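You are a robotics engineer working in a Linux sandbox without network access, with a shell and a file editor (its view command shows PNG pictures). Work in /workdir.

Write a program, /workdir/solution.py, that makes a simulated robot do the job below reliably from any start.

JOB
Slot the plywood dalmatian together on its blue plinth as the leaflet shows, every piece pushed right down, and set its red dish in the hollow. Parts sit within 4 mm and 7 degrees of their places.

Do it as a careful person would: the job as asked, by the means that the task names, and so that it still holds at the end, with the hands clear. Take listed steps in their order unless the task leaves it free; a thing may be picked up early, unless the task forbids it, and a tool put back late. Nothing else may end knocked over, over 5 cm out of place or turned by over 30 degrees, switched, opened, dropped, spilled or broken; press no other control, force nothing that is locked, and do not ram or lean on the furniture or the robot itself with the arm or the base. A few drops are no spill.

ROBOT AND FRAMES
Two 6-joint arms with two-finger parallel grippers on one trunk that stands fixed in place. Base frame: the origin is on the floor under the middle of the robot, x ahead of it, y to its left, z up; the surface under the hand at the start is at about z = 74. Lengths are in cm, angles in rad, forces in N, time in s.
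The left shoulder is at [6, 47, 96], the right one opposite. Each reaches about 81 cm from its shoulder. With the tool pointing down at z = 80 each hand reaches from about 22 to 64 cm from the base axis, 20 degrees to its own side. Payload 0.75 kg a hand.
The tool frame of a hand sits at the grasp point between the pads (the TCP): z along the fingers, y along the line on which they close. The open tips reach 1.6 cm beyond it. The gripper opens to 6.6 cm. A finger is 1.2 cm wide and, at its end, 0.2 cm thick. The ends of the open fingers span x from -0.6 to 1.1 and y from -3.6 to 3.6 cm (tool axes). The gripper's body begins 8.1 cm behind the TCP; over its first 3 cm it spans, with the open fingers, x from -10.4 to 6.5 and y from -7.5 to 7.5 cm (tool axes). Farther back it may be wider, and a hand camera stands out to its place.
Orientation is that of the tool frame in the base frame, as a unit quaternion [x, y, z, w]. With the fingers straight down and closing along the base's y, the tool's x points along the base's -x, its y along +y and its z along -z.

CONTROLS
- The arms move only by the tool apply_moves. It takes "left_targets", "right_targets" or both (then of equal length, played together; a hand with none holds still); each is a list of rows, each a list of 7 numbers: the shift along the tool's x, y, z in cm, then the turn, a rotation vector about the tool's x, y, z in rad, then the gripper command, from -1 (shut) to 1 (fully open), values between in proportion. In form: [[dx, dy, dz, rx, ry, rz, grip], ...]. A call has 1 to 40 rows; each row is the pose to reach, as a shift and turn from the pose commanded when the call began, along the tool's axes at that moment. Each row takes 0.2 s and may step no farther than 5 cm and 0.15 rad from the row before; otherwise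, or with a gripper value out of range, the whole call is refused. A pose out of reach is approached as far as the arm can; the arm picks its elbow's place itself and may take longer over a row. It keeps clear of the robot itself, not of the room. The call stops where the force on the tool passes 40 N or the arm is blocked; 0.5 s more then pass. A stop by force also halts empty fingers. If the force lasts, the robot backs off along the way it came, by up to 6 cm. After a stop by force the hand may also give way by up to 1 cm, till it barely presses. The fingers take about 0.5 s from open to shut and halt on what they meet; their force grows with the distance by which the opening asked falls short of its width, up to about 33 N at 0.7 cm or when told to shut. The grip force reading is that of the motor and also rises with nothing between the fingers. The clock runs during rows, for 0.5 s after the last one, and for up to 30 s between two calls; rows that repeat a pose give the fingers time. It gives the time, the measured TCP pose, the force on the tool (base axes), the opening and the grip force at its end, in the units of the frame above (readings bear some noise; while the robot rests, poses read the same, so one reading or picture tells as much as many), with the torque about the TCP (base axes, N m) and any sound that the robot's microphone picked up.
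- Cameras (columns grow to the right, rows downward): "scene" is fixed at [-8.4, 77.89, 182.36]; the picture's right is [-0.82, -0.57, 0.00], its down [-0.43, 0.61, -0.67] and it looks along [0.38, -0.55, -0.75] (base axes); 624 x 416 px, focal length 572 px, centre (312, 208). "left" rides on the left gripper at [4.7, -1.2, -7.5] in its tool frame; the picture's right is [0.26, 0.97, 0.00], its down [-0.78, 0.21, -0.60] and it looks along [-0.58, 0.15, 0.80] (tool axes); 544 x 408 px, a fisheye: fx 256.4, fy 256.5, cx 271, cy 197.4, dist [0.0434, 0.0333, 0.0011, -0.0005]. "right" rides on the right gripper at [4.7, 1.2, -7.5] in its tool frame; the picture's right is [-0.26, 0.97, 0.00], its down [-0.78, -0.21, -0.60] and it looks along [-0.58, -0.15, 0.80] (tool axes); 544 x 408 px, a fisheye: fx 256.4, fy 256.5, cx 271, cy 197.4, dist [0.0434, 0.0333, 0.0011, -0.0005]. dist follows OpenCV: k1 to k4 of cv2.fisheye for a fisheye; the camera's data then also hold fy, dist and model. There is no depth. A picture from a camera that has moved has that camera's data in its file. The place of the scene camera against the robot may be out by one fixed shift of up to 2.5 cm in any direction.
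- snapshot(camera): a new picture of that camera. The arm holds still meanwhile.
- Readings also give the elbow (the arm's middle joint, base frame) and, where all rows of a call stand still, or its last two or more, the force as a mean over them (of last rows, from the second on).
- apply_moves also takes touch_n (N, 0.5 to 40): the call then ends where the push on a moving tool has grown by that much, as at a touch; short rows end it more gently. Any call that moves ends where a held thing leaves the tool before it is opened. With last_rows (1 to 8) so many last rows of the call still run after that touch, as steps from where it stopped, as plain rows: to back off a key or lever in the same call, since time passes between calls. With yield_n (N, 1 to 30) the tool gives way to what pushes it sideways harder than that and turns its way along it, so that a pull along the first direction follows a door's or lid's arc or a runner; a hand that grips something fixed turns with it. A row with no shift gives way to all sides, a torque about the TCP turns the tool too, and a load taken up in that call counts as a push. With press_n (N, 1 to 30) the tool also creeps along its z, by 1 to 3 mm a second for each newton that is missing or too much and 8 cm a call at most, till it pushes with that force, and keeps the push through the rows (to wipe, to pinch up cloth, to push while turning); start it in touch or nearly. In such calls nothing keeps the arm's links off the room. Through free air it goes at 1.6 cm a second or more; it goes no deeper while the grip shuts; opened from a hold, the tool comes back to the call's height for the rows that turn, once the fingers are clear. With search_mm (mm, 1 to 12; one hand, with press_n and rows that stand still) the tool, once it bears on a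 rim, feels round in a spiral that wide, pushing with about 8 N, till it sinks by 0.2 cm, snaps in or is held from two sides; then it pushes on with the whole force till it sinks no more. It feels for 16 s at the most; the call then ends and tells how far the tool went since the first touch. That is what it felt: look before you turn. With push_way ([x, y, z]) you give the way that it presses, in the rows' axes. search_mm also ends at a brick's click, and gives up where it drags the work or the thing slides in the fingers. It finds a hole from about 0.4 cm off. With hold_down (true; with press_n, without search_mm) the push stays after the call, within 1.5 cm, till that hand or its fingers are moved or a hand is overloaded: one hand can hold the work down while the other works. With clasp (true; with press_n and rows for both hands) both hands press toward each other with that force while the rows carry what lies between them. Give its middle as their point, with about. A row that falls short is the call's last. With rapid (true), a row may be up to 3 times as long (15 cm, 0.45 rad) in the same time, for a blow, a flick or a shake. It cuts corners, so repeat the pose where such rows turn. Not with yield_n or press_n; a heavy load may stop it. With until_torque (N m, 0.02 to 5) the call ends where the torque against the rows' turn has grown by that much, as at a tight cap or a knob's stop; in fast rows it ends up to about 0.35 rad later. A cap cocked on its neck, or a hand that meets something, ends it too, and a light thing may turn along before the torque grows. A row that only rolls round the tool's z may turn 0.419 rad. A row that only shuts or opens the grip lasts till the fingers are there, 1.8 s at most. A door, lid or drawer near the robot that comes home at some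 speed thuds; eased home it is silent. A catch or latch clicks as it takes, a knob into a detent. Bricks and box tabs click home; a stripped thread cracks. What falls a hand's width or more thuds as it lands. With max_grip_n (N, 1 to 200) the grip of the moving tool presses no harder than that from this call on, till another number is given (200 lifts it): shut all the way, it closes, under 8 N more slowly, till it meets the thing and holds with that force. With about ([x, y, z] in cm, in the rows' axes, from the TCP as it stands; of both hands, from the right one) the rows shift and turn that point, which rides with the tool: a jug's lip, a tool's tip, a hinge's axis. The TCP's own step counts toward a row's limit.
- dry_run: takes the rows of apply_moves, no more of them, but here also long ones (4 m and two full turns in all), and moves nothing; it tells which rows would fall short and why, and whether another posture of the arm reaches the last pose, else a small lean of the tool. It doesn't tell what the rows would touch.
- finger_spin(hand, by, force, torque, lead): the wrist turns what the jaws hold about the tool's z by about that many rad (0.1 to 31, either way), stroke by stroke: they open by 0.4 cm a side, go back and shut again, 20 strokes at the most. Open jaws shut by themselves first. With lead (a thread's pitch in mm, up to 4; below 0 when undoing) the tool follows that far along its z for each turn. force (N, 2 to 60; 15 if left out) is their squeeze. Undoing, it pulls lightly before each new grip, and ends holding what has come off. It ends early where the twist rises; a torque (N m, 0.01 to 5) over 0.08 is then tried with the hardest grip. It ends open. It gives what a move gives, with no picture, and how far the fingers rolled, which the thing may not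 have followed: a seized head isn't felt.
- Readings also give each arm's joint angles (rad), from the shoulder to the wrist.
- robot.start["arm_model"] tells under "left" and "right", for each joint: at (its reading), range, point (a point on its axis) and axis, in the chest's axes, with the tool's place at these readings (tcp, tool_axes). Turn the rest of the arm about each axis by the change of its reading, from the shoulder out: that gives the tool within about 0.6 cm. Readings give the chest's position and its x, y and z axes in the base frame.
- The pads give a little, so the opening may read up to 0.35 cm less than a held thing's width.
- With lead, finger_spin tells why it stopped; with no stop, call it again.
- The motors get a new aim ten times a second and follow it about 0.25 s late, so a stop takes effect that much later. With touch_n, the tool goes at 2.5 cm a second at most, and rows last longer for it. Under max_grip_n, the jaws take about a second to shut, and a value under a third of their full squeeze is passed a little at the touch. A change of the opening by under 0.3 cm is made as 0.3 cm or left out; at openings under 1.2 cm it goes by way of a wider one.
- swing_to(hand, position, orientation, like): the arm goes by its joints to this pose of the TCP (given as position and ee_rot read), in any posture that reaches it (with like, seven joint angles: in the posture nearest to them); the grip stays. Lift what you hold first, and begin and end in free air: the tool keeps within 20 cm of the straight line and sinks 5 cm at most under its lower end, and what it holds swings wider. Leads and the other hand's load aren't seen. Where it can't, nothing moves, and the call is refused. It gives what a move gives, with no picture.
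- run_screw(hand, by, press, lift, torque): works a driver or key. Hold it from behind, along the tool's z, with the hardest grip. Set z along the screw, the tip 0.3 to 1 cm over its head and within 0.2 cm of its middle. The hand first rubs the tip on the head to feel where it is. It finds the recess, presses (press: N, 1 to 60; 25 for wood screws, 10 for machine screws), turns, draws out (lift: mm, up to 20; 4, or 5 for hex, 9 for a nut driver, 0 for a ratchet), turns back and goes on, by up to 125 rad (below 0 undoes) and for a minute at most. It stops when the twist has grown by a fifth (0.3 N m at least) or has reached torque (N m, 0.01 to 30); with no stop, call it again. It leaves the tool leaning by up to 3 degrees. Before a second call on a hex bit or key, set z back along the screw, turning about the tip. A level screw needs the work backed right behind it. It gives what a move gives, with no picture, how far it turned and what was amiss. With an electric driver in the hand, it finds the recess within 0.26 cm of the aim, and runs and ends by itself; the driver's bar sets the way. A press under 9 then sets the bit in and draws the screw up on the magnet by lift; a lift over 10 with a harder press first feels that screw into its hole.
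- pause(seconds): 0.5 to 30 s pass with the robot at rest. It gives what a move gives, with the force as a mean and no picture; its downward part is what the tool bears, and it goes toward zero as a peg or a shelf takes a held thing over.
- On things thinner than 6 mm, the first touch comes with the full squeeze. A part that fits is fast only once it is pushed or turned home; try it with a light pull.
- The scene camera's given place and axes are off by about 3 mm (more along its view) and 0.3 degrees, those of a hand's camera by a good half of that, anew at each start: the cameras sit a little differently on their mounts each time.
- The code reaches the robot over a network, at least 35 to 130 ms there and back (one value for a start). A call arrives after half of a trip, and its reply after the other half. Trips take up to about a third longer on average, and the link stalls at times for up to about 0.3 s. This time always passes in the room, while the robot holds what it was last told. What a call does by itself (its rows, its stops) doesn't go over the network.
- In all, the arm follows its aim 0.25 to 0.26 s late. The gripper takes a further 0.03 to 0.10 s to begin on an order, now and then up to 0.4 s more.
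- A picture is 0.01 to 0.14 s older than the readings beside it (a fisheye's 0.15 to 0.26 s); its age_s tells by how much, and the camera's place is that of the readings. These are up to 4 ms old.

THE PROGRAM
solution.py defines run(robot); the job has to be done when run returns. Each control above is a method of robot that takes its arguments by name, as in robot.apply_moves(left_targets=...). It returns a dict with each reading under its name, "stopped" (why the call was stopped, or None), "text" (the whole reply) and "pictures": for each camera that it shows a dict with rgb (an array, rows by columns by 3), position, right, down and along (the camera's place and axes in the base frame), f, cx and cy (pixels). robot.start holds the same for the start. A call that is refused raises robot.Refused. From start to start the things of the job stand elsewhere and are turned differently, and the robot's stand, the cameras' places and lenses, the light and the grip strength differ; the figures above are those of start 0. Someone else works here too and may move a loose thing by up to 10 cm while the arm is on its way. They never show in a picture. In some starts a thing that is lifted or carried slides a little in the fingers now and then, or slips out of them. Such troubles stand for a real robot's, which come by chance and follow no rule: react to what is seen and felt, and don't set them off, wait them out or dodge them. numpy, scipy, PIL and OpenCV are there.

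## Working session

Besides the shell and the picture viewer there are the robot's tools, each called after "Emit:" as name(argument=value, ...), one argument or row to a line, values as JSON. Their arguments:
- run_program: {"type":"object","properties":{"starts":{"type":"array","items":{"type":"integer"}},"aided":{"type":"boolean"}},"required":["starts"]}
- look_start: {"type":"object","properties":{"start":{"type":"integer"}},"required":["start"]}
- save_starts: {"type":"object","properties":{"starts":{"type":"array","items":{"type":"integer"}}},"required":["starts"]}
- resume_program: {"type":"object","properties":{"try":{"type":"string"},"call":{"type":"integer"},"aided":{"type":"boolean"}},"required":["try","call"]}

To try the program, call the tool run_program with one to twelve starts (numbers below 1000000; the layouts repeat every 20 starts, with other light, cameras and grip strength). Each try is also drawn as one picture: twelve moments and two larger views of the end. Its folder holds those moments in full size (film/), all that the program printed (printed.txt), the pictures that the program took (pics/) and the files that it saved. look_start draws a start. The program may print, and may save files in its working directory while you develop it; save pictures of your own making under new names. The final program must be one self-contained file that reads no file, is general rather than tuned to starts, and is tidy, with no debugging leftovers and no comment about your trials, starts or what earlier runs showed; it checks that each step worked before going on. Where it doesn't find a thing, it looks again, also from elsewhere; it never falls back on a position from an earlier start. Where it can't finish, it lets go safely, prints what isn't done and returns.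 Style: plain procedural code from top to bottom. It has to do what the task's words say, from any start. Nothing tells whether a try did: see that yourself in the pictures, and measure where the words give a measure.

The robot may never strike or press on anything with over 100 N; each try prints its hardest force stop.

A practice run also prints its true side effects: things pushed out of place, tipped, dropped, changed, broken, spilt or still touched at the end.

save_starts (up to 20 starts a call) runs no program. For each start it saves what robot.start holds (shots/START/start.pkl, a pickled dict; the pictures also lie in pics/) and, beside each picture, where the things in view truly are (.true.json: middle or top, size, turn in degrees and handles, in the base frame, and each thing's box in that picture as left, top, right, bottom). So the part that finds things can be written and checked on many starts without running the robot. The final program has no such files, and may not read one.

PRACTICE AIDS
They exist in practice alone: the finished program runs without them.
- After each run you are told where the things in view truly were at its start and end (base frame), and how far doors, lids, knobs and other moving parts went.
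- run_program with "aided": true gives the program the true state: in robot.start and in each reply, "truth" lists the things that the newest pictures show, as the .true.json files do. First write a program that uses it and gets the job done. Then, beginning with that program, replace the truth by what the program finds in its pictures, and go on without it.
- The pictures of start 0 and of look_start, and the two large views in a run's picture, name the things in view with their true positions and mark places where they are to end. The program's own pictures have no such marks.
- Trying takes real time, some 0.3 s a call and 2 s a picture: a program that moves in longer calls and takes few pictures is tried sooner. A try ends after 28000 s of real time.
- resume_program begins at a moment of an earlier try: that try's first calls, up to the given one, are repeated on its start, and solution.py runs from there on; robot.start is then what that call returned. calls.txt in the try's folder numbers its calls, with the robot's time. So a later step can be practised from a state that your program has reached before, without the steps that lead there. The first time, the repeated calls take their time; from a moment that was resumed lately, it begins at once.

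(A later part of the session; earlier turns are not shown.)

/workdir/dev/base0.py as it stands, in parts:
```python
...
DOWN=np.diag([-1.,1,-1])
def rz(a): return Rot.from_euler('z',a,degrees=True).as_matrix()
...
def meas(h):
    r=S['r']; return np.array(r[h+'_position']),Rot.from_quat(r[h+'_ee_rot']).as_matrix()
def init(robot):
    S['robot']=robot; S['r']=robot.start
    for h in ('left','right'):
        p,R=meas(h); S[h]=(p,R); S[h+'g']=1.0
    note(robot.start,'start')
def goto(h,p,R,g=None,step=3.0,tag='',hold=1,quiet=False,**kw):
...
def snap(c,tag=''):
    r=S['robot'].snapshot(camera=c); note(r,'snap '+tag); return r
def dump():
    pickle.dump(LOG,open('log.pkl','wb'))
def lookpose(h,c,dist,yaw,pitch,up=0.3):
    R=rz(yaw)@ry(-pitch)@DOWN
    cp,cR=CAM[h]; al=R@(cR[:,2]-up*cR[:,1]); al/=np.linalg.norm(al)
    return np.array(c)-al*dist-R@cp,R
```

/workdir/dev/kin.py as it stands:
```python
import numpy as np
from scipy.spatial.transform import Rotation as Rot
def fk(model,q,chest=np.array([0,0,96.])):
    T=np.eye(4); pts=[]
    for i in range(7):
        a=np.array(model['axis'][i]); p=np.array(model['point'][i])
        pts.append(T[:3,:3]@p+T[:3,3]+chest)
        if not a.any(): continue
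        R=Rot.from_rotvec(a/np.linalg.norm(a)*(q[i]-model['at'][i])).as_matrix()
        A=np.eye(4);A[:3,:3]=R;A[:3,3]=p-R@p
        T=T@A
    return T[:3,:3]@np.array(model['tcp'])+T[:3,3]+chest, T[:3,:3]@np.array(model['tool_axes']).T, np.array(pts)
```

```bash
cd /workdir; head -8 runs/004_start3/printed.txt | cut -c1-300; cat > dev/view.py <<'E'
import pickle,numpy as np,cv2
from PIL import Image
def snaps(run,tag=None):
    L=pickle.load(open(f'/workdir/runs/{run}/log.pkl','rb'))
    return [(t,list(r['pictures'].keys())[0],list(r['pictures'].values())[0],r) for t,r,c in L if t.startswith('snap') and (tag is None or tag in t)]
def proj(c,P):
    X=(np.asarray(P,float)-c['position'])@np.array([c['right'],c['down'],c['along']]).T
    if 'dist' not in c: return np.stack([c['cx']+c['f']*X[...,0]/X[...,2],c['cy']+c['f']*X[...,1]/X[...,2]],-1)
    r=np.hypot(X[...,0],X[...,1]); t=np.arctan2(r,X[...,2]); k=c['dist']; t2=t*t
    td=t*(1+t2*(k[0]+t2*(k[1]+t2*(k[2]+t2*k[3]))))/np.maximum(r,1e-9)
    return np.stack([c['cx']+c['f']*td*X[...,0],c['cy']+c['fy']*td*X[...,1]],-1)
def rectify(c,o,u,v,w,h,res):
    a,b=np.meshgrid((np.arange(int(w*res))+.5)/res-w/2,h/2-(np.arange(int(h*res))+.5)/res)
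    P=np.array(o)+a[...,None]*np.array(u)+b[...,None]*np.array(v)
    m=proj(c,P).astype(np.float32)
    return cv2.remap(c['rgb'],m[...,0],m[...,1],cv2.INTER_CUBIC)
def montage(ims,n,path):
    h=max(i.shape[0] for i in ims); w=max(i.shape[1] for i in ims)
    M=np.zeros((h*((len(ims)+n-1)//n),w*n,3),np.uint8)
    for k,i in enumerate(ims): M[k//n*h:k//n*h+i.shape[0],k%n*w:k%n*w+i.shape[1]]=i
    Image.fromarray(M).save(path)
E
python3 - <<'E'
import sys; sys.path.insert(0,'dev')
from view import *
S=snaps('004_start3','leaf')
cs=[(s,10) for s in (23,14.5,6.5)]+[(23,-1),(23,-11),(14.5,-11),(14.5,-1),(6.5,-1),(6.5,-11)]
ims={}
for (t,h,c,r),(s,y) in zip(S,cs):
    ims[(s,y)]=rectify(c,[59+.5*s,y,74+.866*s],[0,-1,0],[.5,0,.866],16,12,36)
montage([ims[(s,y)] for s in (23,14.5,6.5) for y in (10,-1,-11)],3,'/tmp/x.png')
E
```

```text
 right cmd [ 30. -25. 105.] err [ 0.07  0.22 -0.29] rot [ 0.34  0.23 -0.23] F [3.5, 4.6, 1.1] w 6.6 0.0 None
every row is in reach
 left cmd [65.03 12.32 95.21] err [-0.23 -0.14 -0.37] rot [ 0.06  0.62 -0.24] F [-8.3, 4.3, 0.4] w 6.6 0.1 None
 left cmd [60.78 12.32 87.85] err [ 0.32  0.19 -1.3 ] rot [0.74 1.13 0.01] F [8.3, -4.4, -3.0] w 6.6 0.0 None
 left cmd [57.38 11.97 82.68] err [0.12 0.3  0.05] rot [-0.09  0.18  0.17] F [-6.6, 4.7, 1.3] w 6.6 0.1 None
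 left cmd [ 35.  30. 100.] err [ 0.13 -0.59 -0.03] rot [-0.11  0.   -0.8 ] F [4.0, -2.5, -0.1] w 6.6 0.0 None
 right cmd [64.85 -2.83 95.21] err [-0.08  0.24 -0.33] rot [-0.2   0.76  0.23] F [-10.1, -7.6, -1.6] w 6.6 0.0 None
 right cmd [ 64.85 -12.83  95.21] err [ 0.19  0.03 -1.28] rot [ 0.12  1.15 -0.1 ] F [9.1, 6.1, -0.9] w 6.6 0.1 None
```

View /tmp/x.png

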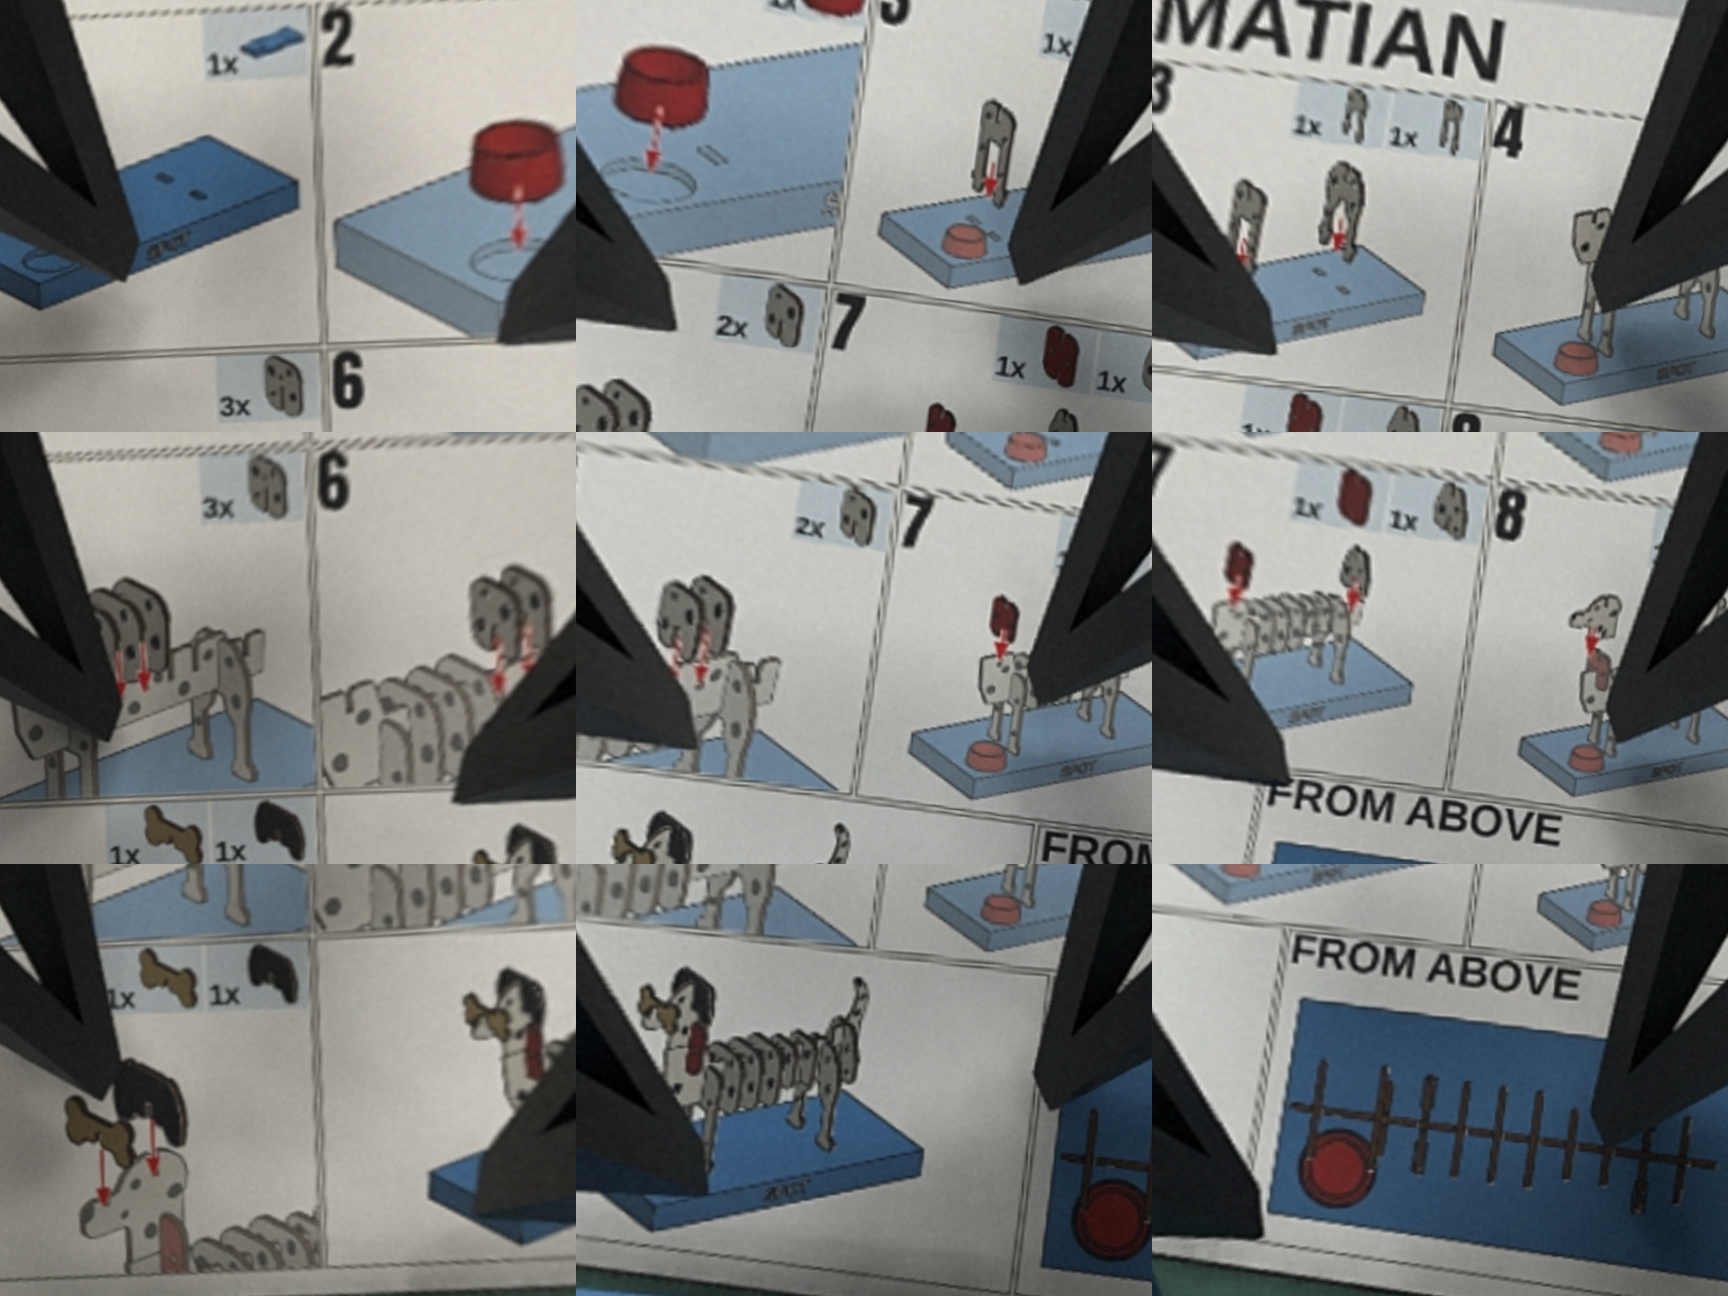

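```bash
cd /workdir; python3 - <<'E'
import sys; sys.path.insert(0,'dev')
from view import *
S=snaps('004_start3','piece')
montage([cv2.resize(np.rot90(S[i][2]['rgb'],2),None,fx=1.6,fy=1.6,interpolation=cv2.INTER_CUBIC) for i in (1,4,10,13)],2,'/tmp/x.png')
E
```

```text
(no output)
```

View /tmp/x.png

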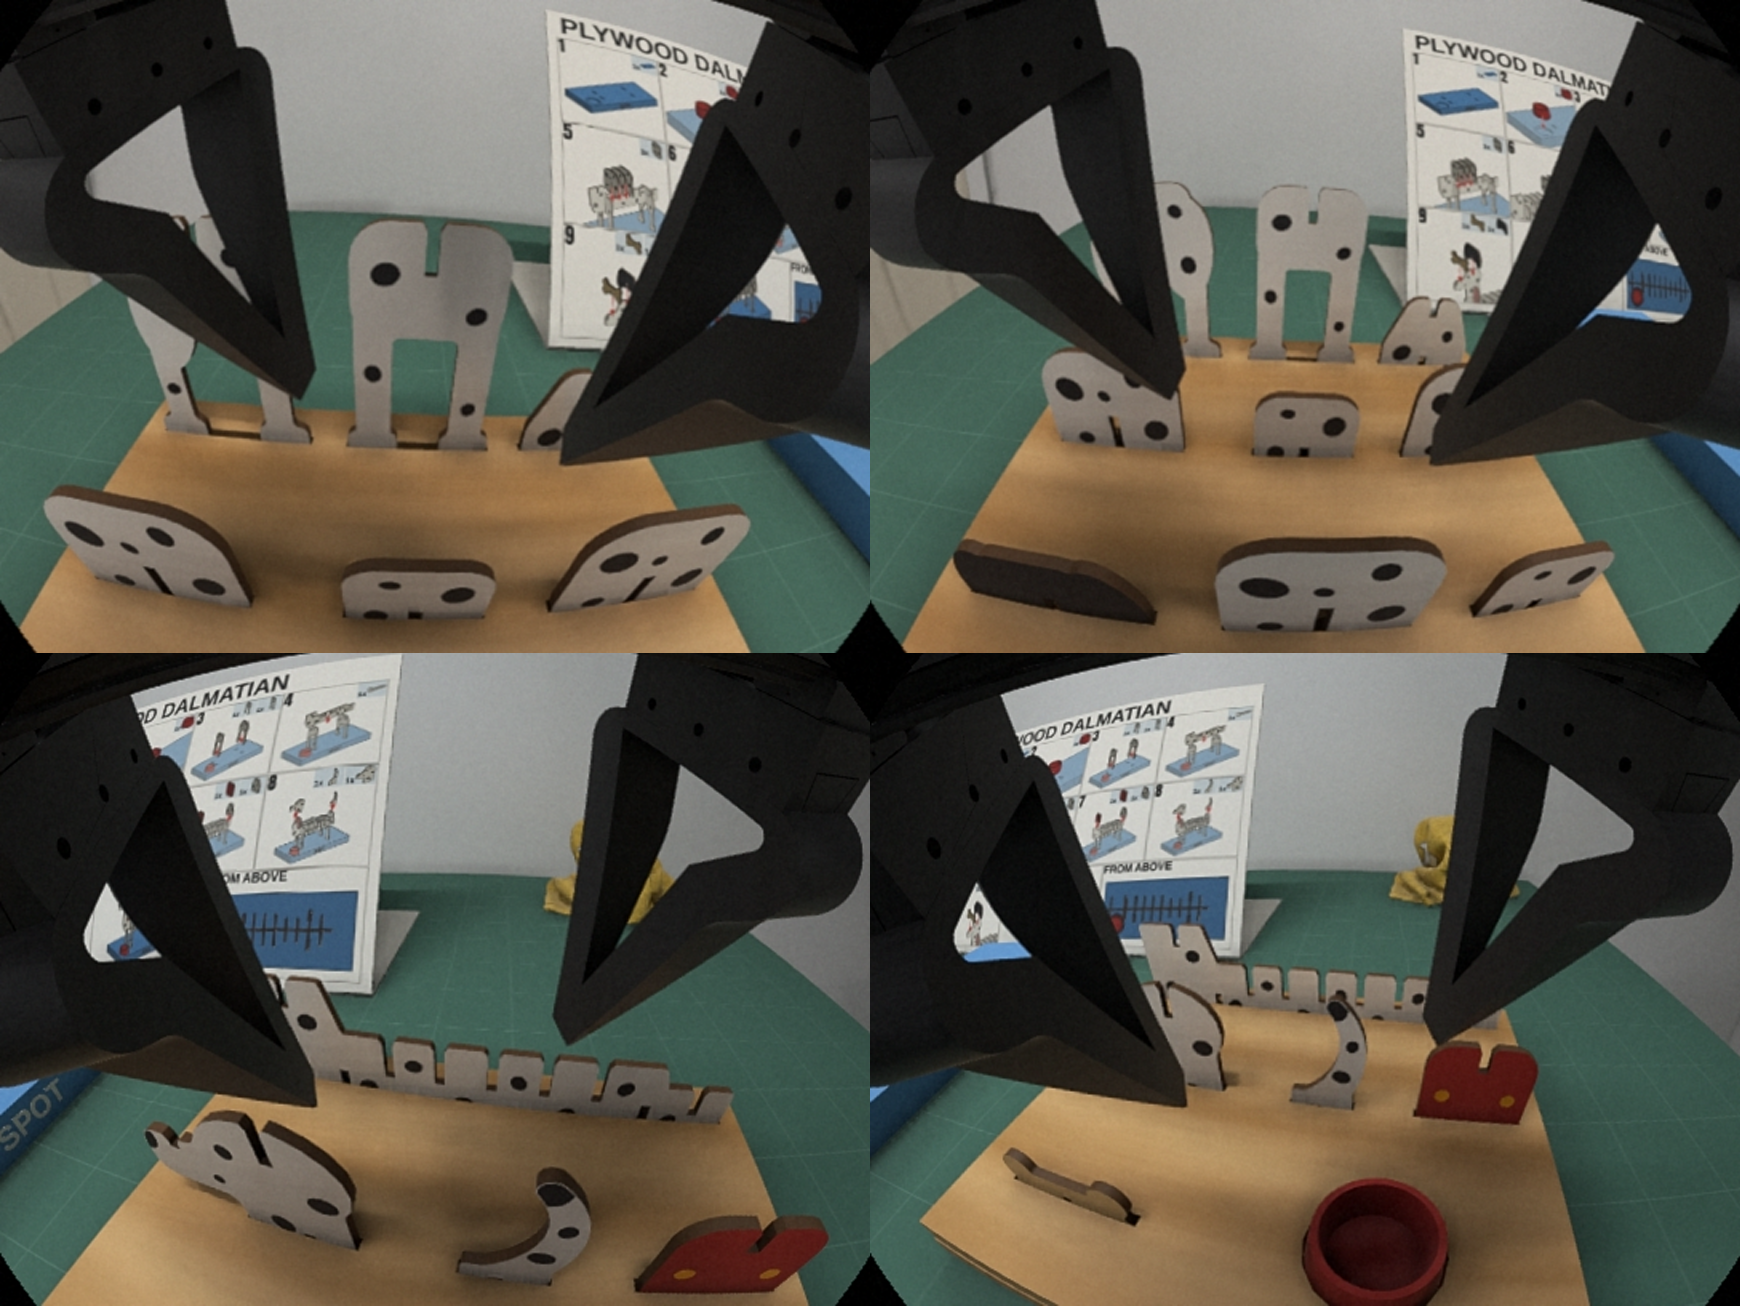

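```bash
cd /workdir; cat dev/base0.py > solution.py; cat >> solution.py <<'E'
def run(robot):
    init(robot)
    T=robot.start['truth']
    goto('right',[30,-25,105],DOWN,quiet=True)
    # plinth views
    for h,views in (('left',[([41,1,77],24,0,-15),([33,1,77],17,-45,-10),([46,1,77],17,-60,10),([41,1,77],22,-90,0),([39,31,77],24,0,-25),([39,31,77],24,-90,-15),([39,31,77],24,90,-15)]),
                    ('right',[([41,1,77],22,90,0),([33,1,77],17,60,0),([40,-29,77],24,0,-25),([40,-29,77],22,90,-15),([40,-29,77],22,-90,-15),([40,-29,77],22,150,0)])):
        for c,d,yaw,pitch in views:
            p,R=lookpose(h,c,d,yaw,pitch,0.1)
            if c[1]>20: p[2]=max(p[2],91)
            if goto(h,p,R,quiet=True,hold=2): snap(h,'top')
        goto(h,[30,25 if h=='left' else -25,100],DOWN,quiet=True)
    # small steps
    h='left'; P=np.array([40,6,90.]); R=rz(-45)@DOWN
    goto(h,P,R,hold=3,tag='f'); snap(h,'fr')
    for ax in (rz(-45)[:,0],rz(-45)[:,1],np.array([0,0,1.])):
        for s in (.2,.4,.6,.8,1.,1.2,1.0,.8,.6,.4,.2,0,-.2,-.4,-.6,-.4,-.2,0):
            goto(h,P+ax*s,R,hold=1,tag='f',quiet=True)
            if s in (1.2,-.6,0): snap(h,'fr')
    goto(h,[33,22,100],DOWN,quiet=True)
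    done=set()
    for t in T:
        n=t['name']
        if n in done or n in('blue dog plinth','toy dog dish') or 'holder' in n: continue
        done.add(n)
        c=np.array(t['centre']); h='left' if c[1]>0 else 'right'; o='right' if h=='left' else 'left'; sg=1 if h=='left' else -1
        R=rz(t['yaw'] if h=='left' else t['yaw']+180)@DOWN
        top=t['foot_top_z'][1]
        if n=='backbone': top=79.2
        if n=='dog tail': c[1]-=1.0
        g=np.array([c[0],c[1],top+0.2])
        goto(h,[c[0],c[1],93],R,g=-0.1,quiet=True)
        goto(h,g+[0,0,3],R,hold=2,quiet=True)
        pm,_=meas(h)
        g2=g-0.7*(pm-g-[0,0,3])*[1,1,0]
        goto(h,g2,R,step=1,hold=2,quiet=True); snap(h,'pre '+n)
        goto(h,g2,R,g=-1,hold=3,tag='grip '+n); snap(h,'grip '+n)
        goto(h,g2+[0,0,3],R,step=0.7,tag='lift')
        goto(h,[c[0],c[1],99],R,quiet=True)
        sh=np.array([33,4*sg,94.]); R2=rz(0)@DOWN
        goto(h,sh,R2,hold=2,quiet=True); snap(h,'held '+n)
        mid=sh-[0,0,t['size'][2]/2+0.5 if n!='backbone' else 2]
        d=14 if n!='backbone' else 17
        for yaw,pitch in ((90,35),(55,30),(120,30)):
            p,Ro=lookpose(o,mid,d,yaw*sg,pitch,0.15)
            if goto(o,p,Ro,hold=2,quiet=True): snap(o,'show '+n)
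        goto(o,[30,-25*sg,100],DOWN,quiet=True)
        goto(h,[22+0*len(done),(52 if h=='left' else -52)*0.3,100],R2,quiet=True)
        goto(h,[25,(10+len(done))*sg,88],R2,quiet=True)
        goto(h,[25,(10+len(done))*sg,88],R2,g=1,hold=3,quiet=True)
        goto(h,[30,25*sg,100],DOWN,quiet=True)
    dump()
E
```

```text
(no output)
```

Emit:
run_program(
  starts=[3],
  aided=true,
)

```text
start 3: the program ran to its end; ended at 443 s after 327 calls; force stops 0; side effects: ply spine is still touched; picture: runs/005_start3/film.png
truly, at the start (base frame, cm): blue dog plinth middle [41.6, 0.6, 75.4], turned 2.0 degrees; hind legs middle [46.8, 38.7, 80.7], turned -90.0 degrees; front legs middle [46.8, 30.5, 80.7], turned -90.0 degrees; rump middle [46.8, 23.3, 77.9], turned -90.0 degrees; large rib middle [39.3, 38.7, 78.2], turned -90.0 degrees; small rib middle [39.3, 30.7, 77.4], turned -90.0 degrees; large rib middle [39.3, 23.5, 78.2], turned -90.0 degrees; black ears middle [31.8, 38.7, 77.3], turned -90.0 degrees; large rib middle [31.8, 30.5, 78.2], turned -90.0 degrees; small rib middle [31.8, 23.3, 77.4], turned -90.0 degrees; backbone middle [47.2, -29.6, 78.4], turned -94.0 degrees; dog head middle [40.2, -22.9, 78.5], turned -94.0 degrees; dog tail middle [39.6, -31.2, 78.5], turned -94.0 degrees; red collar middle [39.1, -37.5, 77.7], turned -94.0 degrees; plywood bone middle [32.8, -22.3, 76.7], turned -94.0 degrees; toy dog dish middle [32.8, -33.5, 76.4], turned -94.0 degrees
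truly, at the end (base frame, cm): blue dog plinth middle [41.6, 0.6, 75.4], turned 2.0 degrees; hind legs middle [22.6, 7.6, 74.2], turned 2.0 degrees; front legs middle [23.6, 6.5, 74.6], turned -16.0 degrees; rump middle [46.8, 16.8, 74.2], turned -67.0 degrees; large rib middle [25.3, 14.6, 77.0], turned -1.0 degrees; small rib middle [19.5, 15.5, 76.2], turned 180.0 degrees; large rib middle [39.0, 23.6, 78.2], turned -90.0 degrees; black ears middle [25.6, 18.0, 74.2], turned -34.0 degrees; large rib middle [31.5, 30.6, 78.2], turned -90.0 degrees; small rib middle [31.5, 23.4, 77.4], turned -90.0 degrees; backbone middle [27.4, -17.6, 78.9], turned -154.0 degrees; dog head middle [28.9, -10.3, 74.2], turned -161.0 degrees; dog tail middle [29.5, -17.8, 77.3], turned 22.0 degrees; red collar middle [40.9, -16.6, 75.5], turned 179.0 degrees; plywood bone middle [31.2, -24.1, 76.7], turned -90.0 degrees; toy dog dish middle [32.0, -35.3, 76.4], turned -91.0 degrees
e arm can: row 1 (row 1: the arm would meet the other arm; short by 2.2 cm and 0.105 rad)', 'right_gripper_width: 0.34', 'right_grasp_force: 26.6']
['clock: 372.3', 'left_gripper_width: 6.6', 'left_grasp_force: 0.1', 'left hand out of reach, approached as far as the arm can: row 1 (row 1: the arm would meet the other arm; short by 0.8 cm and 0.122 rad)', 'right_gripper_width: 0.34', 'right_grasp_force: 26.8']
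grip red collar right cmd [ 38.79 -38.3   80.5 ] err [0.57 1.3  0.2 ] rot [ 1.27 -0.69  0.92] F [0.4, 1.1, 1.1] w 0.35 27.0 None
lift right cmd [ 38.79 -38.3   83.5 ] err [-0.26  1.02 -0.91] rot [1.02 1.26 0.44] F [0.5, 0.1, -8.5] w 0.35 26.9 None
['clock: 400.8', 'left_gripper_width: 6.6', 'left_grasp_force: 0.0', 'left hand out of reach, approached as far as the arm can: row 11 (row 11: the arm would meet the other arm; short by 1.5 cm and 0.087 rad)', 'right_gripper_width: 0.31', 'right_grasp_force: 26.9']
['clock: 401.6', 'left_gripper_width: 6.6', 'left_grasp_force: 0.2', 'left hand out of reach, approached as far as the arm can: row 1 (row 1: the arm would meet the other arm; short by 2.3 cm and 0.105 rad)', 'right_gripper_width: 0.31', 'right_grasp_force: 27.2']
['clock: 402.4', 'left_gripper_width: 6.6', 'left_grasp_force: 0.1', 'left hand out of reach, approached as far as the arm can: row 1 (row 1: the arm would meet the other arm; short by 0.9 cm and 0.122 rad)', 'right_gripper_width: 0.31', 'right_grasp_force: 27.5']
grip plywood bone right cmd [ 32.54 -22.97  78.3 ] err [0.59 1.03 0.38] rot [ 1.11 -0.85  0.76] F [1.2, 0.5, 1.7] w 0.0 21.1 None
lift right cmd [ 32.54 -22.97  81.3 ] err [ 0.08  0.63 -0.35] rot [0.25 0.07 0.76] F [2.0, 1.7, -3.3] w 0.0 21.1 None
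['clock: 430.9', 'left_gripper_width: 6.6', 'left_grasp_force: 0.0', 'left hand out of reach, approached as far as the arm can: row 11 (row 11: the arm would meet the other arm; short by 1.5 cm and 0.087 rad)', 'right_gripper_width: 0.0', 'right_grasp_force: 21.7']
['clock: 431.7', 'left_gripper_width: 6.6', 'left_grasp_force: 0.0', 'left hand out of reach, approached as far as the arm can: row 1 (row 1: the arm would meet the other arm; short by 2.2 cm and 0.105 rad)', 'right_gripper_width: 0.0', 'right_grasp_force: 21.1']
['clock: 432.5', 'left_gripper_width: 6.6', 'left_grasp_force: 0.1', 'left hand out of reach, approached as far as the arm can: row 1 (row 1: the arm would meet the other arm; short by 0.9 cm and 0.122 rad)', 'right_gripper_width: 0.0', 'right_grasp_force: 20.7']
```

```bash
cd /workdir; grep -E "^(grip|lift)" runs/005_start3/printed.txt | cut -c1-150; grep -c "other arm" runs/005_start3/printed.txt; grep UNRE runs/005_start3/printed.txt | head -5; python3 - <<'E'
import sys; sys.path.insert(0,'dev')
from view import *
S=snaps('005_start3','show')
print([(i,s[0]) for i,s in enumerate(S)])
montage([np.rot90(S[i][2]['rgb'],2) for i in range(0,len(S),3)],4,'/tmp/x.png')
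E
```

```text
grip hind legs left cmd [46.74 38.84 86.4 ] err [ 0.15 -0.35  0.42] rot [-0.73 -0.57 -0.16] F [0.4, -1.0, 4.7] w 0.34 26.7 None
lift left cmd [46.74 38.84 89.4 ] err [-0.44 -0.22 -0.94] rot [-0.41  1.38 -0.16] F [0.5, -0.2, -3.4] w 0.34 27.3 None
grip front legs left cmd [46.79 30.76 86.4 ] err [ 0.23 -0.56  0.52] rot [-0.65 -0.49 -0.08] F [1.1, 0.0, 5.7] w 0.34 26.9 None
lift left cmd [46.79 30.76 89.4 ] err [-0.3  -0.06 -0.98] rot [ 0.24  1.38 -0.  ] F [1.3, -0.2, -3.0] w 0.33 27.0 None
grip rump left cmd [46.51 23.63 80.9 ] err [ 0.31 -0.51  0.53] rot [-0.49 -0.65 -0.  ] F [-0.7, -0.3, 4.5] w 0.29 27.1 None
lift left cmd [46.51 23.63 83.9 ] err [-0.4   0.07 -0.92] rot [ 0.57  0.89 -0.  ] F [0.7, -1.4, -3.6] w 0.29 27.0 None
grip large rib left cmd [39.03 38.92 81.4 ] err [ 0.29 -0.39  0.35] rot [-0.89 -0.73 -0.16] F [-1.8, 0.2, 7.0] w 0.33 27.4 None
lift left cmd [39.03 38.92 84.4 ] err [-0.31 -0.2  -0.65] rot [-0.65  0.81 -0.32] F [-1.1, -0.8, -3.4] w 0.32 26.7 None
grip small rib left cmd [39.17 30.93 79.8 ] err [ 0.01 -0.47  0.27] rot [-0.65 -0.   -0.16] F [-1.9, -1.5, 7.0] w 0.33 26.7 None
lift left cmd [39.17 30.93 82.8 ] err [-0.3  -0.01 -0.54] rot [ 0.08  1.05 -0.16] F [-0.8, 0.0, -3.5] w 0.33 27.1 None
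grip black ears left cmd [31.63 38.86 79.5 ] err [ 0.14 -0.35  0.21] rot [-0.81 -0.32  0.16] F [-1.3, -0.5, 5.6] w 0.34 27.2 None
lift left cmd [31.63 38.86 82.5 ] err [-0.39 -0.16 -0.34] rot [-0.57  0.57 -0.16] F [-0.7, -0.6, -3.9] w 0.34 26.8 None
grip backbone right cmd [ 47.09 -30.35  79.4 ] err [0.12 1.46 0.21] rot [ 1.21 -0.29  0.6 ] F [0.3, 2.3, 6.6] w 0.42 27.0 None
lift right cmd [ 47.09 -30.35  82.4 ] err [-0.31  0.72 -1.23] rot [0.53 1.28 0.19] F [-0.2, -0.5, -3.9] w 0.29 27.2 None
grip dog head right cmd [ 39.97 -23.56  82.  ] err [0.1  1.2  0.48] rot [ 1.29 -0.21  0.6 ] F [-2.2, 0.8, 5.9] w 0.41 26.7 None
lift right cmd [ 39.97 -23.56  85.  ] err [-0.77  0.58 -1.42] rot [-0.17  2.03  0.51] F [-0.5, 0.0, -8.5] w 0.31 27.5 None
grip dog tail right cmd [ 39.26 -32.91  82.  ] err [0.3  1.1  0.07] rot [ 1.28 -0.37  0.84] F [0.2, 0.6, 6.9] w 0.34 26.9 None
lift right cmd [ 39.26 -32.91  85.  ] err [-0.33  0.74 -0.74] rot [0.53 1.28 0.68] F [-1.3, 0.9, -3.6] w 0.34 26.7 None
grip red collar right cmd [ 38.79 -38.3   80.5 ] err [0.57 1.3  0.2 ] rot [ 1.27 -0.69  0.92] F [0.4, 1.1, 1.1] w 0.35 27.0 None
lift right cmd [ 38.79 -38.3   83.5 ] err [-0.26  1.02 -0.91] rot [1.02 1.26 0.44] F [0.5, 0.1, -8.5] w 0.35 26.9 None
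grip plywood bone right cmd [ 32.54 -22.97  78.3 ] err [0.59 1.03 0.38] rot [ 1.11 -0.85  0.76] F [1.2, 0.5, 1.7] w 0.0 21.1 None
lift right cmd [ 32.54 -22.97  81.3 ] err [ 0.08  0.63 -0.35] rot [0.25 0.07 0.76] F [2.0, 1.7, -3.3] w 0.0 21.1 None
33
UNREACHABLE  left [37.32905288 -0.88331513 91.49960734] 62.008349099405606
[(0, 'snap show hind legs'), (1, 'snap show hind legs'), (2, 'snap show hind legs'), (3, 'snap show front legs'), (4, 'snap show front legs'), (5, 'snap show front legs'), (6, 'snap show rump'), (7, 'snap show rump'), (8, 'snap show rump'), (9, 'snap show large rib'), (10, 'snap show large rib'), (11, 'snap show large rib'), (12, 'snap show small rib'), (13, 'snap show small rib'), (14, 'snap show small rib'), (15, 'snap show black ears'), (16, 'snap show black ears'), (17, 'snap show black ears'), (18, 'snap show backbone'), (19, 'snap show backbone'), (20, 'snap show backbone'), (21, 'snap show dog head'), (22, 'snap show dog head'), (23, 'snap show dog head'), (24, 'snap show dog tail'), (25, 'snap show dog tail'), (26, 'snap show dog tail'), (27, 'snap show red collar'), (28, 'snap show red collar'), (29, 'snap show red collar'), (30, 'snap show plywood bone'), (31, 'snap show plywood bone'), (32, 'snap show plywood bone')]
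```

View /tmp/x.png

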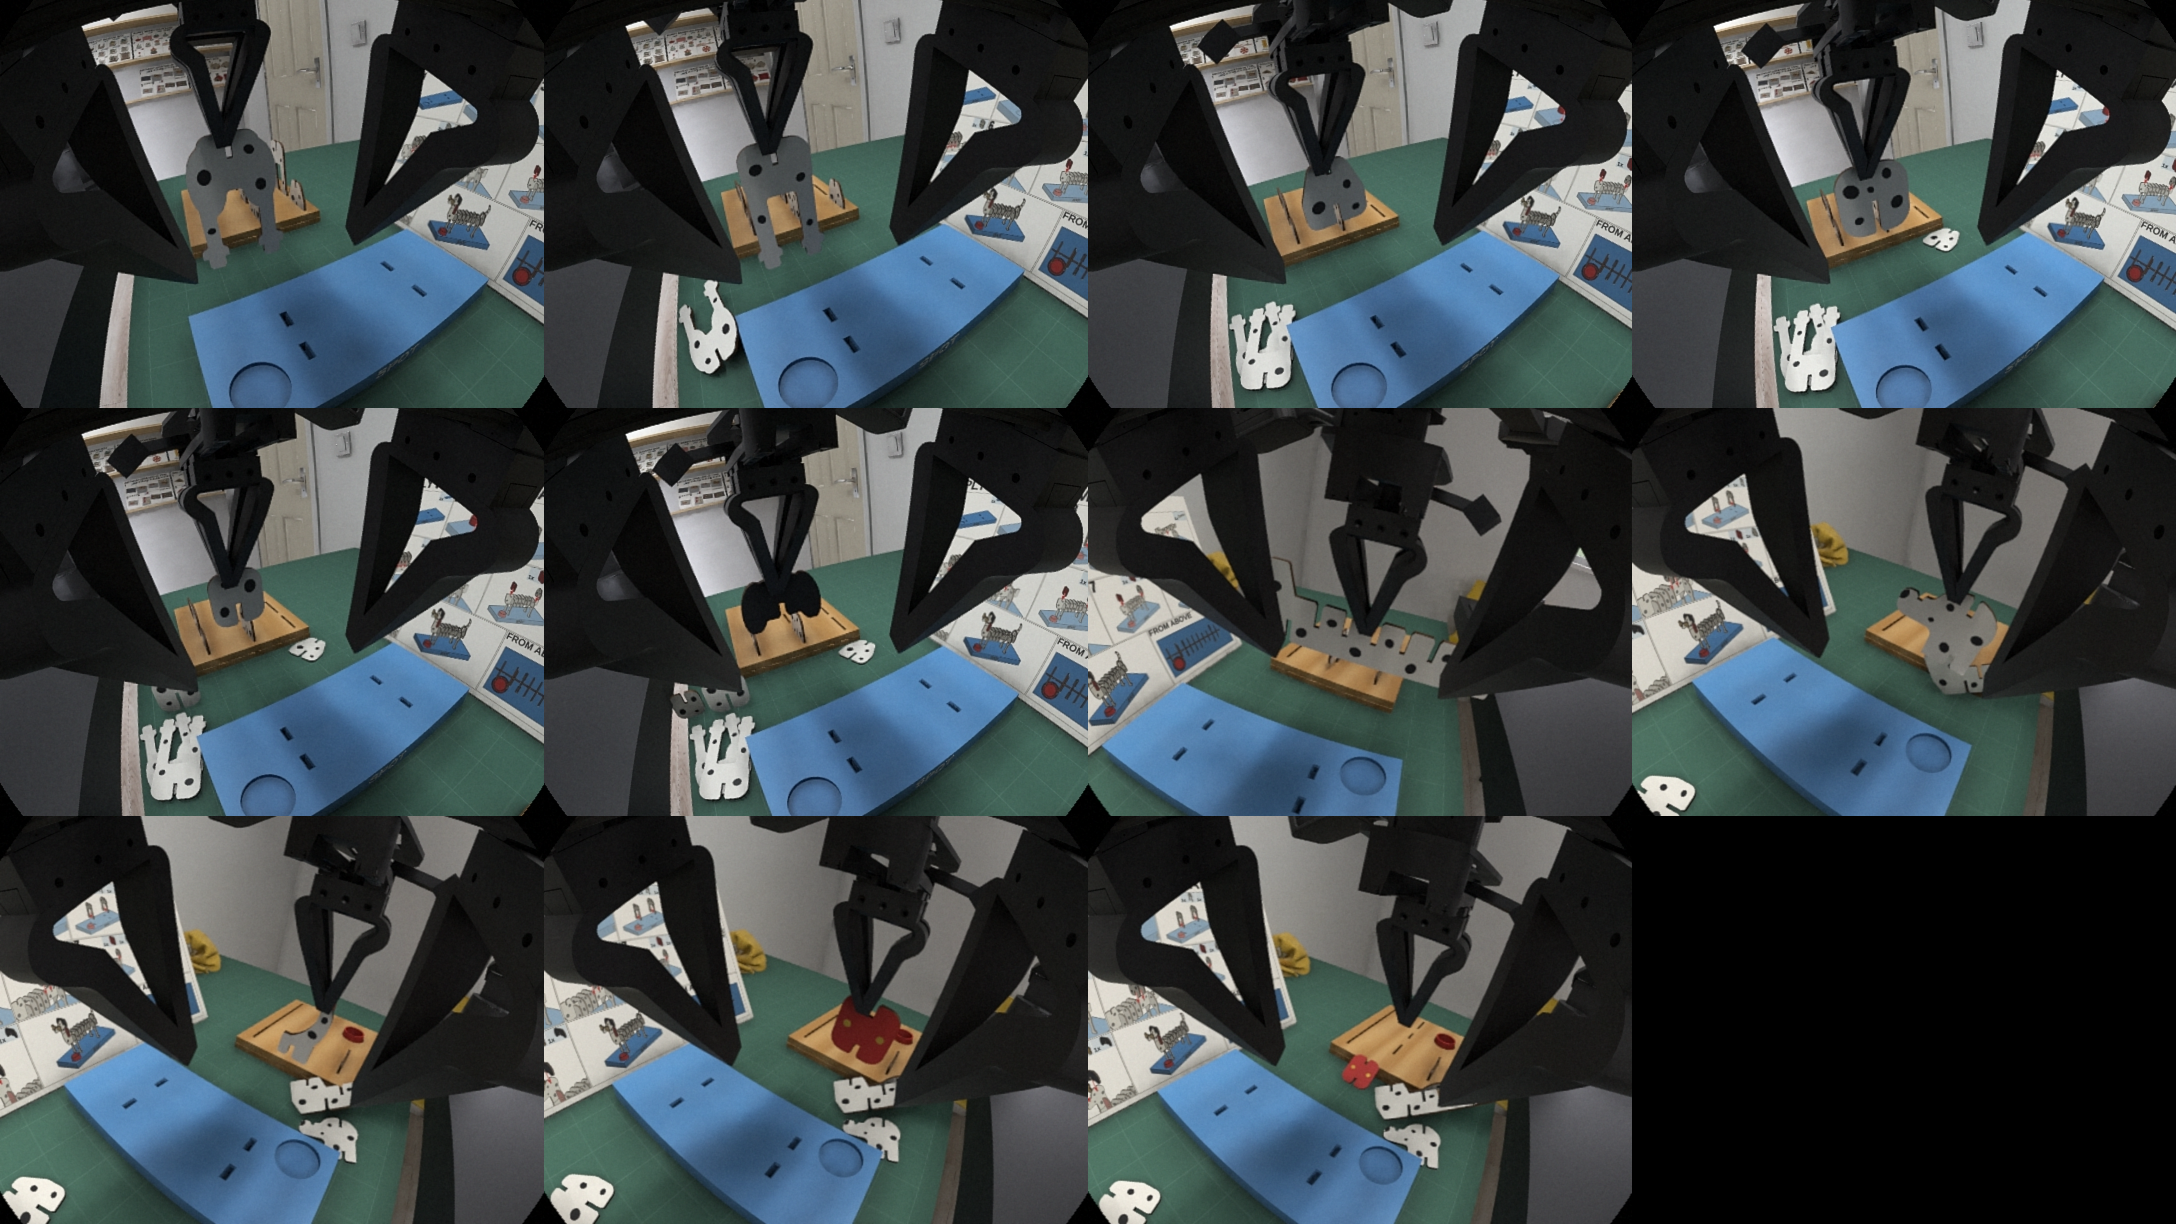

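```bash
cd /workdir; python3 - <<'E'
import sys; sys.path.insert(0,'dev')
from view import *
S=snaps('005_start3')
d={s[0][5:]:s for s in S}
ks=['pre large rib','grip large rib','held large rib','held front legs','held backbone','held dog head']
montage([cv2.resize(np.rot90(d[k][2]['rgb'],2),None,fx=1.15,fy=1.15,interpolation=cv2.INTER_CUBIC) for k in ks],3,'/tmp/x.png')
from kin import *
from scipy.optimize import least_squares
np.set_printoptions(precision=1,suppress=True,linewidth=200)
L=pickle.load(open('runs/005_start3/log.pkl','rb'))
m=L[0][1]['arm_model']['left']
def ik(p,R,q0):
    def f(q):
        a,B,_=fk(m,q); return np.r_[a-p,20*Rot.from_matrix(B@R.T).as_rotvec(),q[2]]
    return least_squares(f,q0).x
q0=None
for t,r,c in L:
    if t=='f':
        q=np.array(r['left_joint angles']); qc=ik(*c['left'],q)
        if q0 is None: q0=qc; P=c['left'][0]; print(np.round(q,2).tolist())
        A=Rot.from_euler('z',45,degrees=True).as_matrix()
        print(A@(c['left'][0]-P)*10,A@(r['left_position']-P)*10,'qc',((qc-q0)*1e3)[[0,1,3,4,5,6]].round().astype(int),'q',((q-q0)*1e3)[[0,1,3,4,5,6]].round().astype(int),r['left_force'])
E
```

```text
[0.87, 0.69, 0.0, 1.06, -0.0, 1.39, 0.09]
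[0. 0. 0.] [-1.1  3.1 -0.5] qc [0 0 0 0 0 0] q [-4 -4  8 -3 -1  2] [-6.8, 7.7, -0.2]
[2. 0. 0.] [1.2 2.9 0.4] qc [  0   9 -15   0   7   0] q [ -4   7 -13  -3   9   2] [-5.3, 7.4, -0.7]
[ 4. -0.  0.] [3.7 2.4 1.2] qc [ -1  17 -31   0  14  -1] q [ -4  17 -36  -3  21   2] [-5.9, 7.0, -0.7]
[ 6. -0.  0.] [5.8 2.3 1.2] qc [ -1  26 -47   0  21  -1] q [ -4  26 -50  -3  27   2] [-5.7, 7.2, -0.7]
[ 8. -0.  0.] [7.6 2.  0.8] qc [ -1  35 -63   0  28  -1] q [ -4  35 -65  -3  34   2] [-6.3, 9.0, -0.5]
[10. -0.  0.] [9.5 1.8 1.1] qc [ -2  44 -80   0  36  -2] q [ -4  44 -83  -3  44   1] [-6.4, 6.6, -1.1]
[12. -0.  0.] [12.4  1.7  1.5] qc [ -2  53 -97   0  44  -2] q [  -4   57 -107   -3   55    1] [-7.0, 7.4, -0.7]
[10. -0.  0.] [12.2  1.6 -1.5] qc [ -2  44 -80   0  36  -2] q [  -4   57 -100   -3   46    1] [2.4, -2.1, 0.7]
[ 8. -0.  0.] [10.1  1.9 -5.6] qc [ -1  35 -63   0  28  -1] q [ -4  57 -86  -3  39   1] [5.7, -7.2, -0.4]
[ 6. -0.  0.] [ 8.3  1.9 -9.3] qc [ -1  26 -47   0  21  -1] q [ -4  57 -72  -3  34   1] [6.7, -8.5, -0.2]
[ 4. -0.  0.] [  5.4   1.9 -10.9] qc [ -1  17 -31   0  14  -1] q [ -4  49 -51  -3  23   1] [6.4, -9.6, 0.5]
[2. 0. 0.] [ 3.5  2.1 -9.9] qc [  0   9 -15   0   7   0] q [ -4  40 -37  -3  18   1] [7.0, -8.7, -0.2]
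[0. 0. 0.] [ 0.7  2.4 -8.8] qc [0 0 0 0 0 0] q [ -4  26 -17  -3  11   1] [7.3, -8.6, -1.2]
[-2. -0.  0.] [-1.3  2.5 -9.5] qc [ 0 -8 15  0 -7  0] q [-4 17  1 -3  2  1] [6.4, -8.2, 0.0]
[-4.  0.  0.] [-3.   2.8 -9.2] qc [  1 -17  30   0 -13   1] q [-2 10 13 -3 -5  1] [7.4, -8.1, -0.2]
[-6.  0.  0.] [-4.7  2.7 -8.4] qc [  1 -25  45   0 -20   1] q [-2  2 27 -3 -8  1] [7.8, -7.0, -0.4]
[-4.  0.  0.] [-4.7  2.7 -8.3] qc [  1 -17  30   0 -13   1] q [ -2   2  27  -3 -10   1] [-1.7, 0.8, -2.6]
[-2. -0.  0.] [-2.8  2.4 -4. ] qc [ 0 -8 15  0 -7  0] q [-2  2 13 -3 -1  1] [-4.1, 4.2, -1.8]
[0. 0. 0.] [0.  2.4 1.3] qc [0 0 0 0 0 0] q [-2  2 -6 -3  7  1] [-6.2, 7.5, -0.4]
[-0.  2.  0.] [0.4 2.4 1.2] qc [-4 -1  1  0 -1 -4] q [ -2   3 -10  -3   9  -3] [-4.6, 4.2, -0.1]
[-0.  4.  0.] [0.5 2.5 1.2] qc [-7 -2  3  0 -1 -7] q [ -2   3 -10  -3   9  -5] [-3.5, 4.1, 1.3]
[-0.  6.  0.] [0.9 3.5 1.2] qc [-11  -2   4   0  -2 -11] q [ -5   3 -10  -3   9  -8] [-1.8, 0.9, 0.1]
[-0.  8.  0.] [1.1 5.9 0.9] qc [-15  -3   5   0  -2 -15] q [ -9   3 -10  -3   7 -13] [-0.3, -0.3, 1.8]
[-0. 10.  0.] [1.8 8.3 0.8] qc [-19  -4   6   0  -3 -19] q [-14   3  -8  -3   4 -17] [0.5, -1.6, 1.1]
[-0. 12.  0.] [2.  9.6 0.8] qc [-22  -4   7   0  -3 -22] q [-16   3  -8  -3   4 -20] [0.7, -1.2, 1.3]
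[-0. 10.  0.] [2.  9.6 0.7] qc [-19  -4   6   0  -3 -19] q [-18   3  -8  -3   4 -20] [-1.0, 1.1, 0.4]
[-0.  8.  0.] [2.  9.6 0.6] qc [-15  -3   5   0  -2 -15] q [-18   3  -8  -3   4 -20] [1.0, -0.4, 1.0]
[-0.  6.  0.] [1.3 9.6 0.6] qc [-11  -2   4   0  -2 -11] q [-16   3  -8  -3   7 -20] [-3.1, 4.1, -0.7]
[-0.  4.  0.] [1.4 7.4 0.5] qc [-7 -2  3  0 -1 -7] q [-12   3  -8  -3   7 -17] [0.7, -1.3, 0.6]
[-0.  2.  0.] [1.2 6.2 0.5] qc [-4 -1  1  0 -1 -4] q [-11   3  -8  -3   7 -13] [0.2, 0.7, 0.2]
[0. 0. 0.] [0.8 4.4 0.4] qc [0 0 0 0 0 0] q [ -7   5 -10  -3   7 -10] [-0.9, 1.7, 0.6]
[ 0. -2.  0.] [1.1 2.1 0.4] qc [ 4  1 -1  0  1  4] q [ -2   5 -10  -3   7  -6] [-0.5, 0.8, 0.5]
[ 0. -4.  0.] [0.8 0.2 0.3] qc [ 7  2 -3  0  1  7] q [  2   5 -10  -3   7  -1] [-0.5, 1.6, 0.7]
[ 0. -6.  0.] [ 0.7 -1.8  0.1] qc [11  3 -5  0  2 11] q [  5   5 -10  -3   6   2] [-1.3, 1.6, 0.2]
[ 0. -4.  0.] [ 0.6 -1.8  0.1] qc [ 7  2 -3  0  1  7] q [  5   5 -10  -3   7   2] [-1.8, 3.3, -0.6]
[ 0. -2.  0.] [ 0.4 -1.8  0.1] qc [ 4  1 -1  0  1  4] q [  5   5 -10  -3   7   2] [-3.7, 4.6, -0.5]
[0. 0. 0.] [ 0.4 -1.8  0.1] qc [0 0 0 0 0 0] q [  5   5 -10  -3   9   2] [-2.6, 3.3, -1.0]
[0. 0. 2.] [-0.5 -1.6  0.1] qc [ 0 -2 -4  0  6  0] q [  5   5 -10  -3  13   1] [-5.2, 5.4, -0.5]
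[0. 0. 4.] [-0.6 -1.   0.3] qc [ 0 -3 -8  0 11  0] q [  3   5 -10  -3  16   1] [-1.7, 1.6, -1.0]
[0. 0. 6.] [-1.3  0.1  0.8] qc [  0  -4 -12   0  17   0] q [  2   5 -11  -3  21  -1] [-4.2, 3.0, -1.9]
[0. 0. 8.] [-0.9 -0.1  2.5] qc [  0  -6 -17   0  22   0] q [  2   5 -17  -3  25  -1] [-3.9, 4.6, -1.7]
[ 0.  0. 10.] [-1.8  0.1  3.3] qc [  0  -7 -21   0  28   0] q [  2   5 -20  -3  32  -1] [-2.7, 3.9, -1.5]
[ 0.  0. 12.] [-1.8  0.2  4.1] qc [  0  -8 -25   0  34   0] q [  2   5 -22  -3  35  -1] [-2.6, 3.0, -1.8]
[ 0.  0. 10.] [-1.3  0.2  4.4] qc [  0  -7 -21   0  28   0] q [  2   5 -24  -3  35  -1] [-2.8, 3.6, -1.5]
[0. 0. 8.] [-1.1  0.2  4.5] qc [  0  -6 -17   0  22   0] q [  2   5 -24  -3  34  -1] [-3.2, 4.1, -1.0]
[0. 0. 6.] [ 0.8 -0.3  4.8] qc [  0  -4 -12   0  17   0] q [  2   5 -24  -3  25  -1] [2.3, -4.2, 0.6]
[0. 0. 4.] [ 1.5 -0.1  4.5] qc [ 0 -3 -8  0 11  0] q [  2   5 -24  -3  21  -1] [3.0, -3.4, 1.4]
[0. 0. 2.] [1.4 0.  2.8] qc [ 0 -2 -4  0  6  0] q [  2   5 -18  -3  14  -1] [3.3, -3.2, 1.5]
[0. 0. 0.] [ 1.4 -0.3  1.4] qc [0 0 0 0 0 0] q [  2   5 -15  -3   9  -1] [2.0, -3.8, 1.0]
[ 0.  0. -2.] [ 2.  -0.3  0.6] qc [ 0  2  4  0 -6  0] q [  2   5 -11  -3   4  -1] [1.4, -2.4, 1.7]
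[ 0.  0. -4.] [ 2.  -0.1 -0.8] qc [  0   3   8   0 -11   0] q [ 2  5 -6 -3 -3 -1] [1.8, -2.7, 2.1]
[ 0.  0. -6.] [ 2.4 -0.1 -1.1] qc [  0   5  12   0 -17   0] q [ 2  5 -6 -3 -6 -1] [2.0, -1.5, 1.4]
[ 0.  0. -4.] [ 2.1 -0.1 -1.8] qc [  0   3   8   0 -11   0] q [ 2  5 -4 -3 -6 -1] [2.5, -2.8, 2.0]
[ 0.  0. -2.] [ 1.1 -0.  -2. ] qc [ 0  2  4  0 -6  0] q [ 2  5 -4 -3 -3 -1] [-0.5, 0.4, -0.7]
[0. 0. 0.] [ 0.1  0.1 -1.8] qc [0 0 0 0 0 0] q [ 2  5 -4 -3  2 -1] [-1.2, 0.8, 0.0]
```

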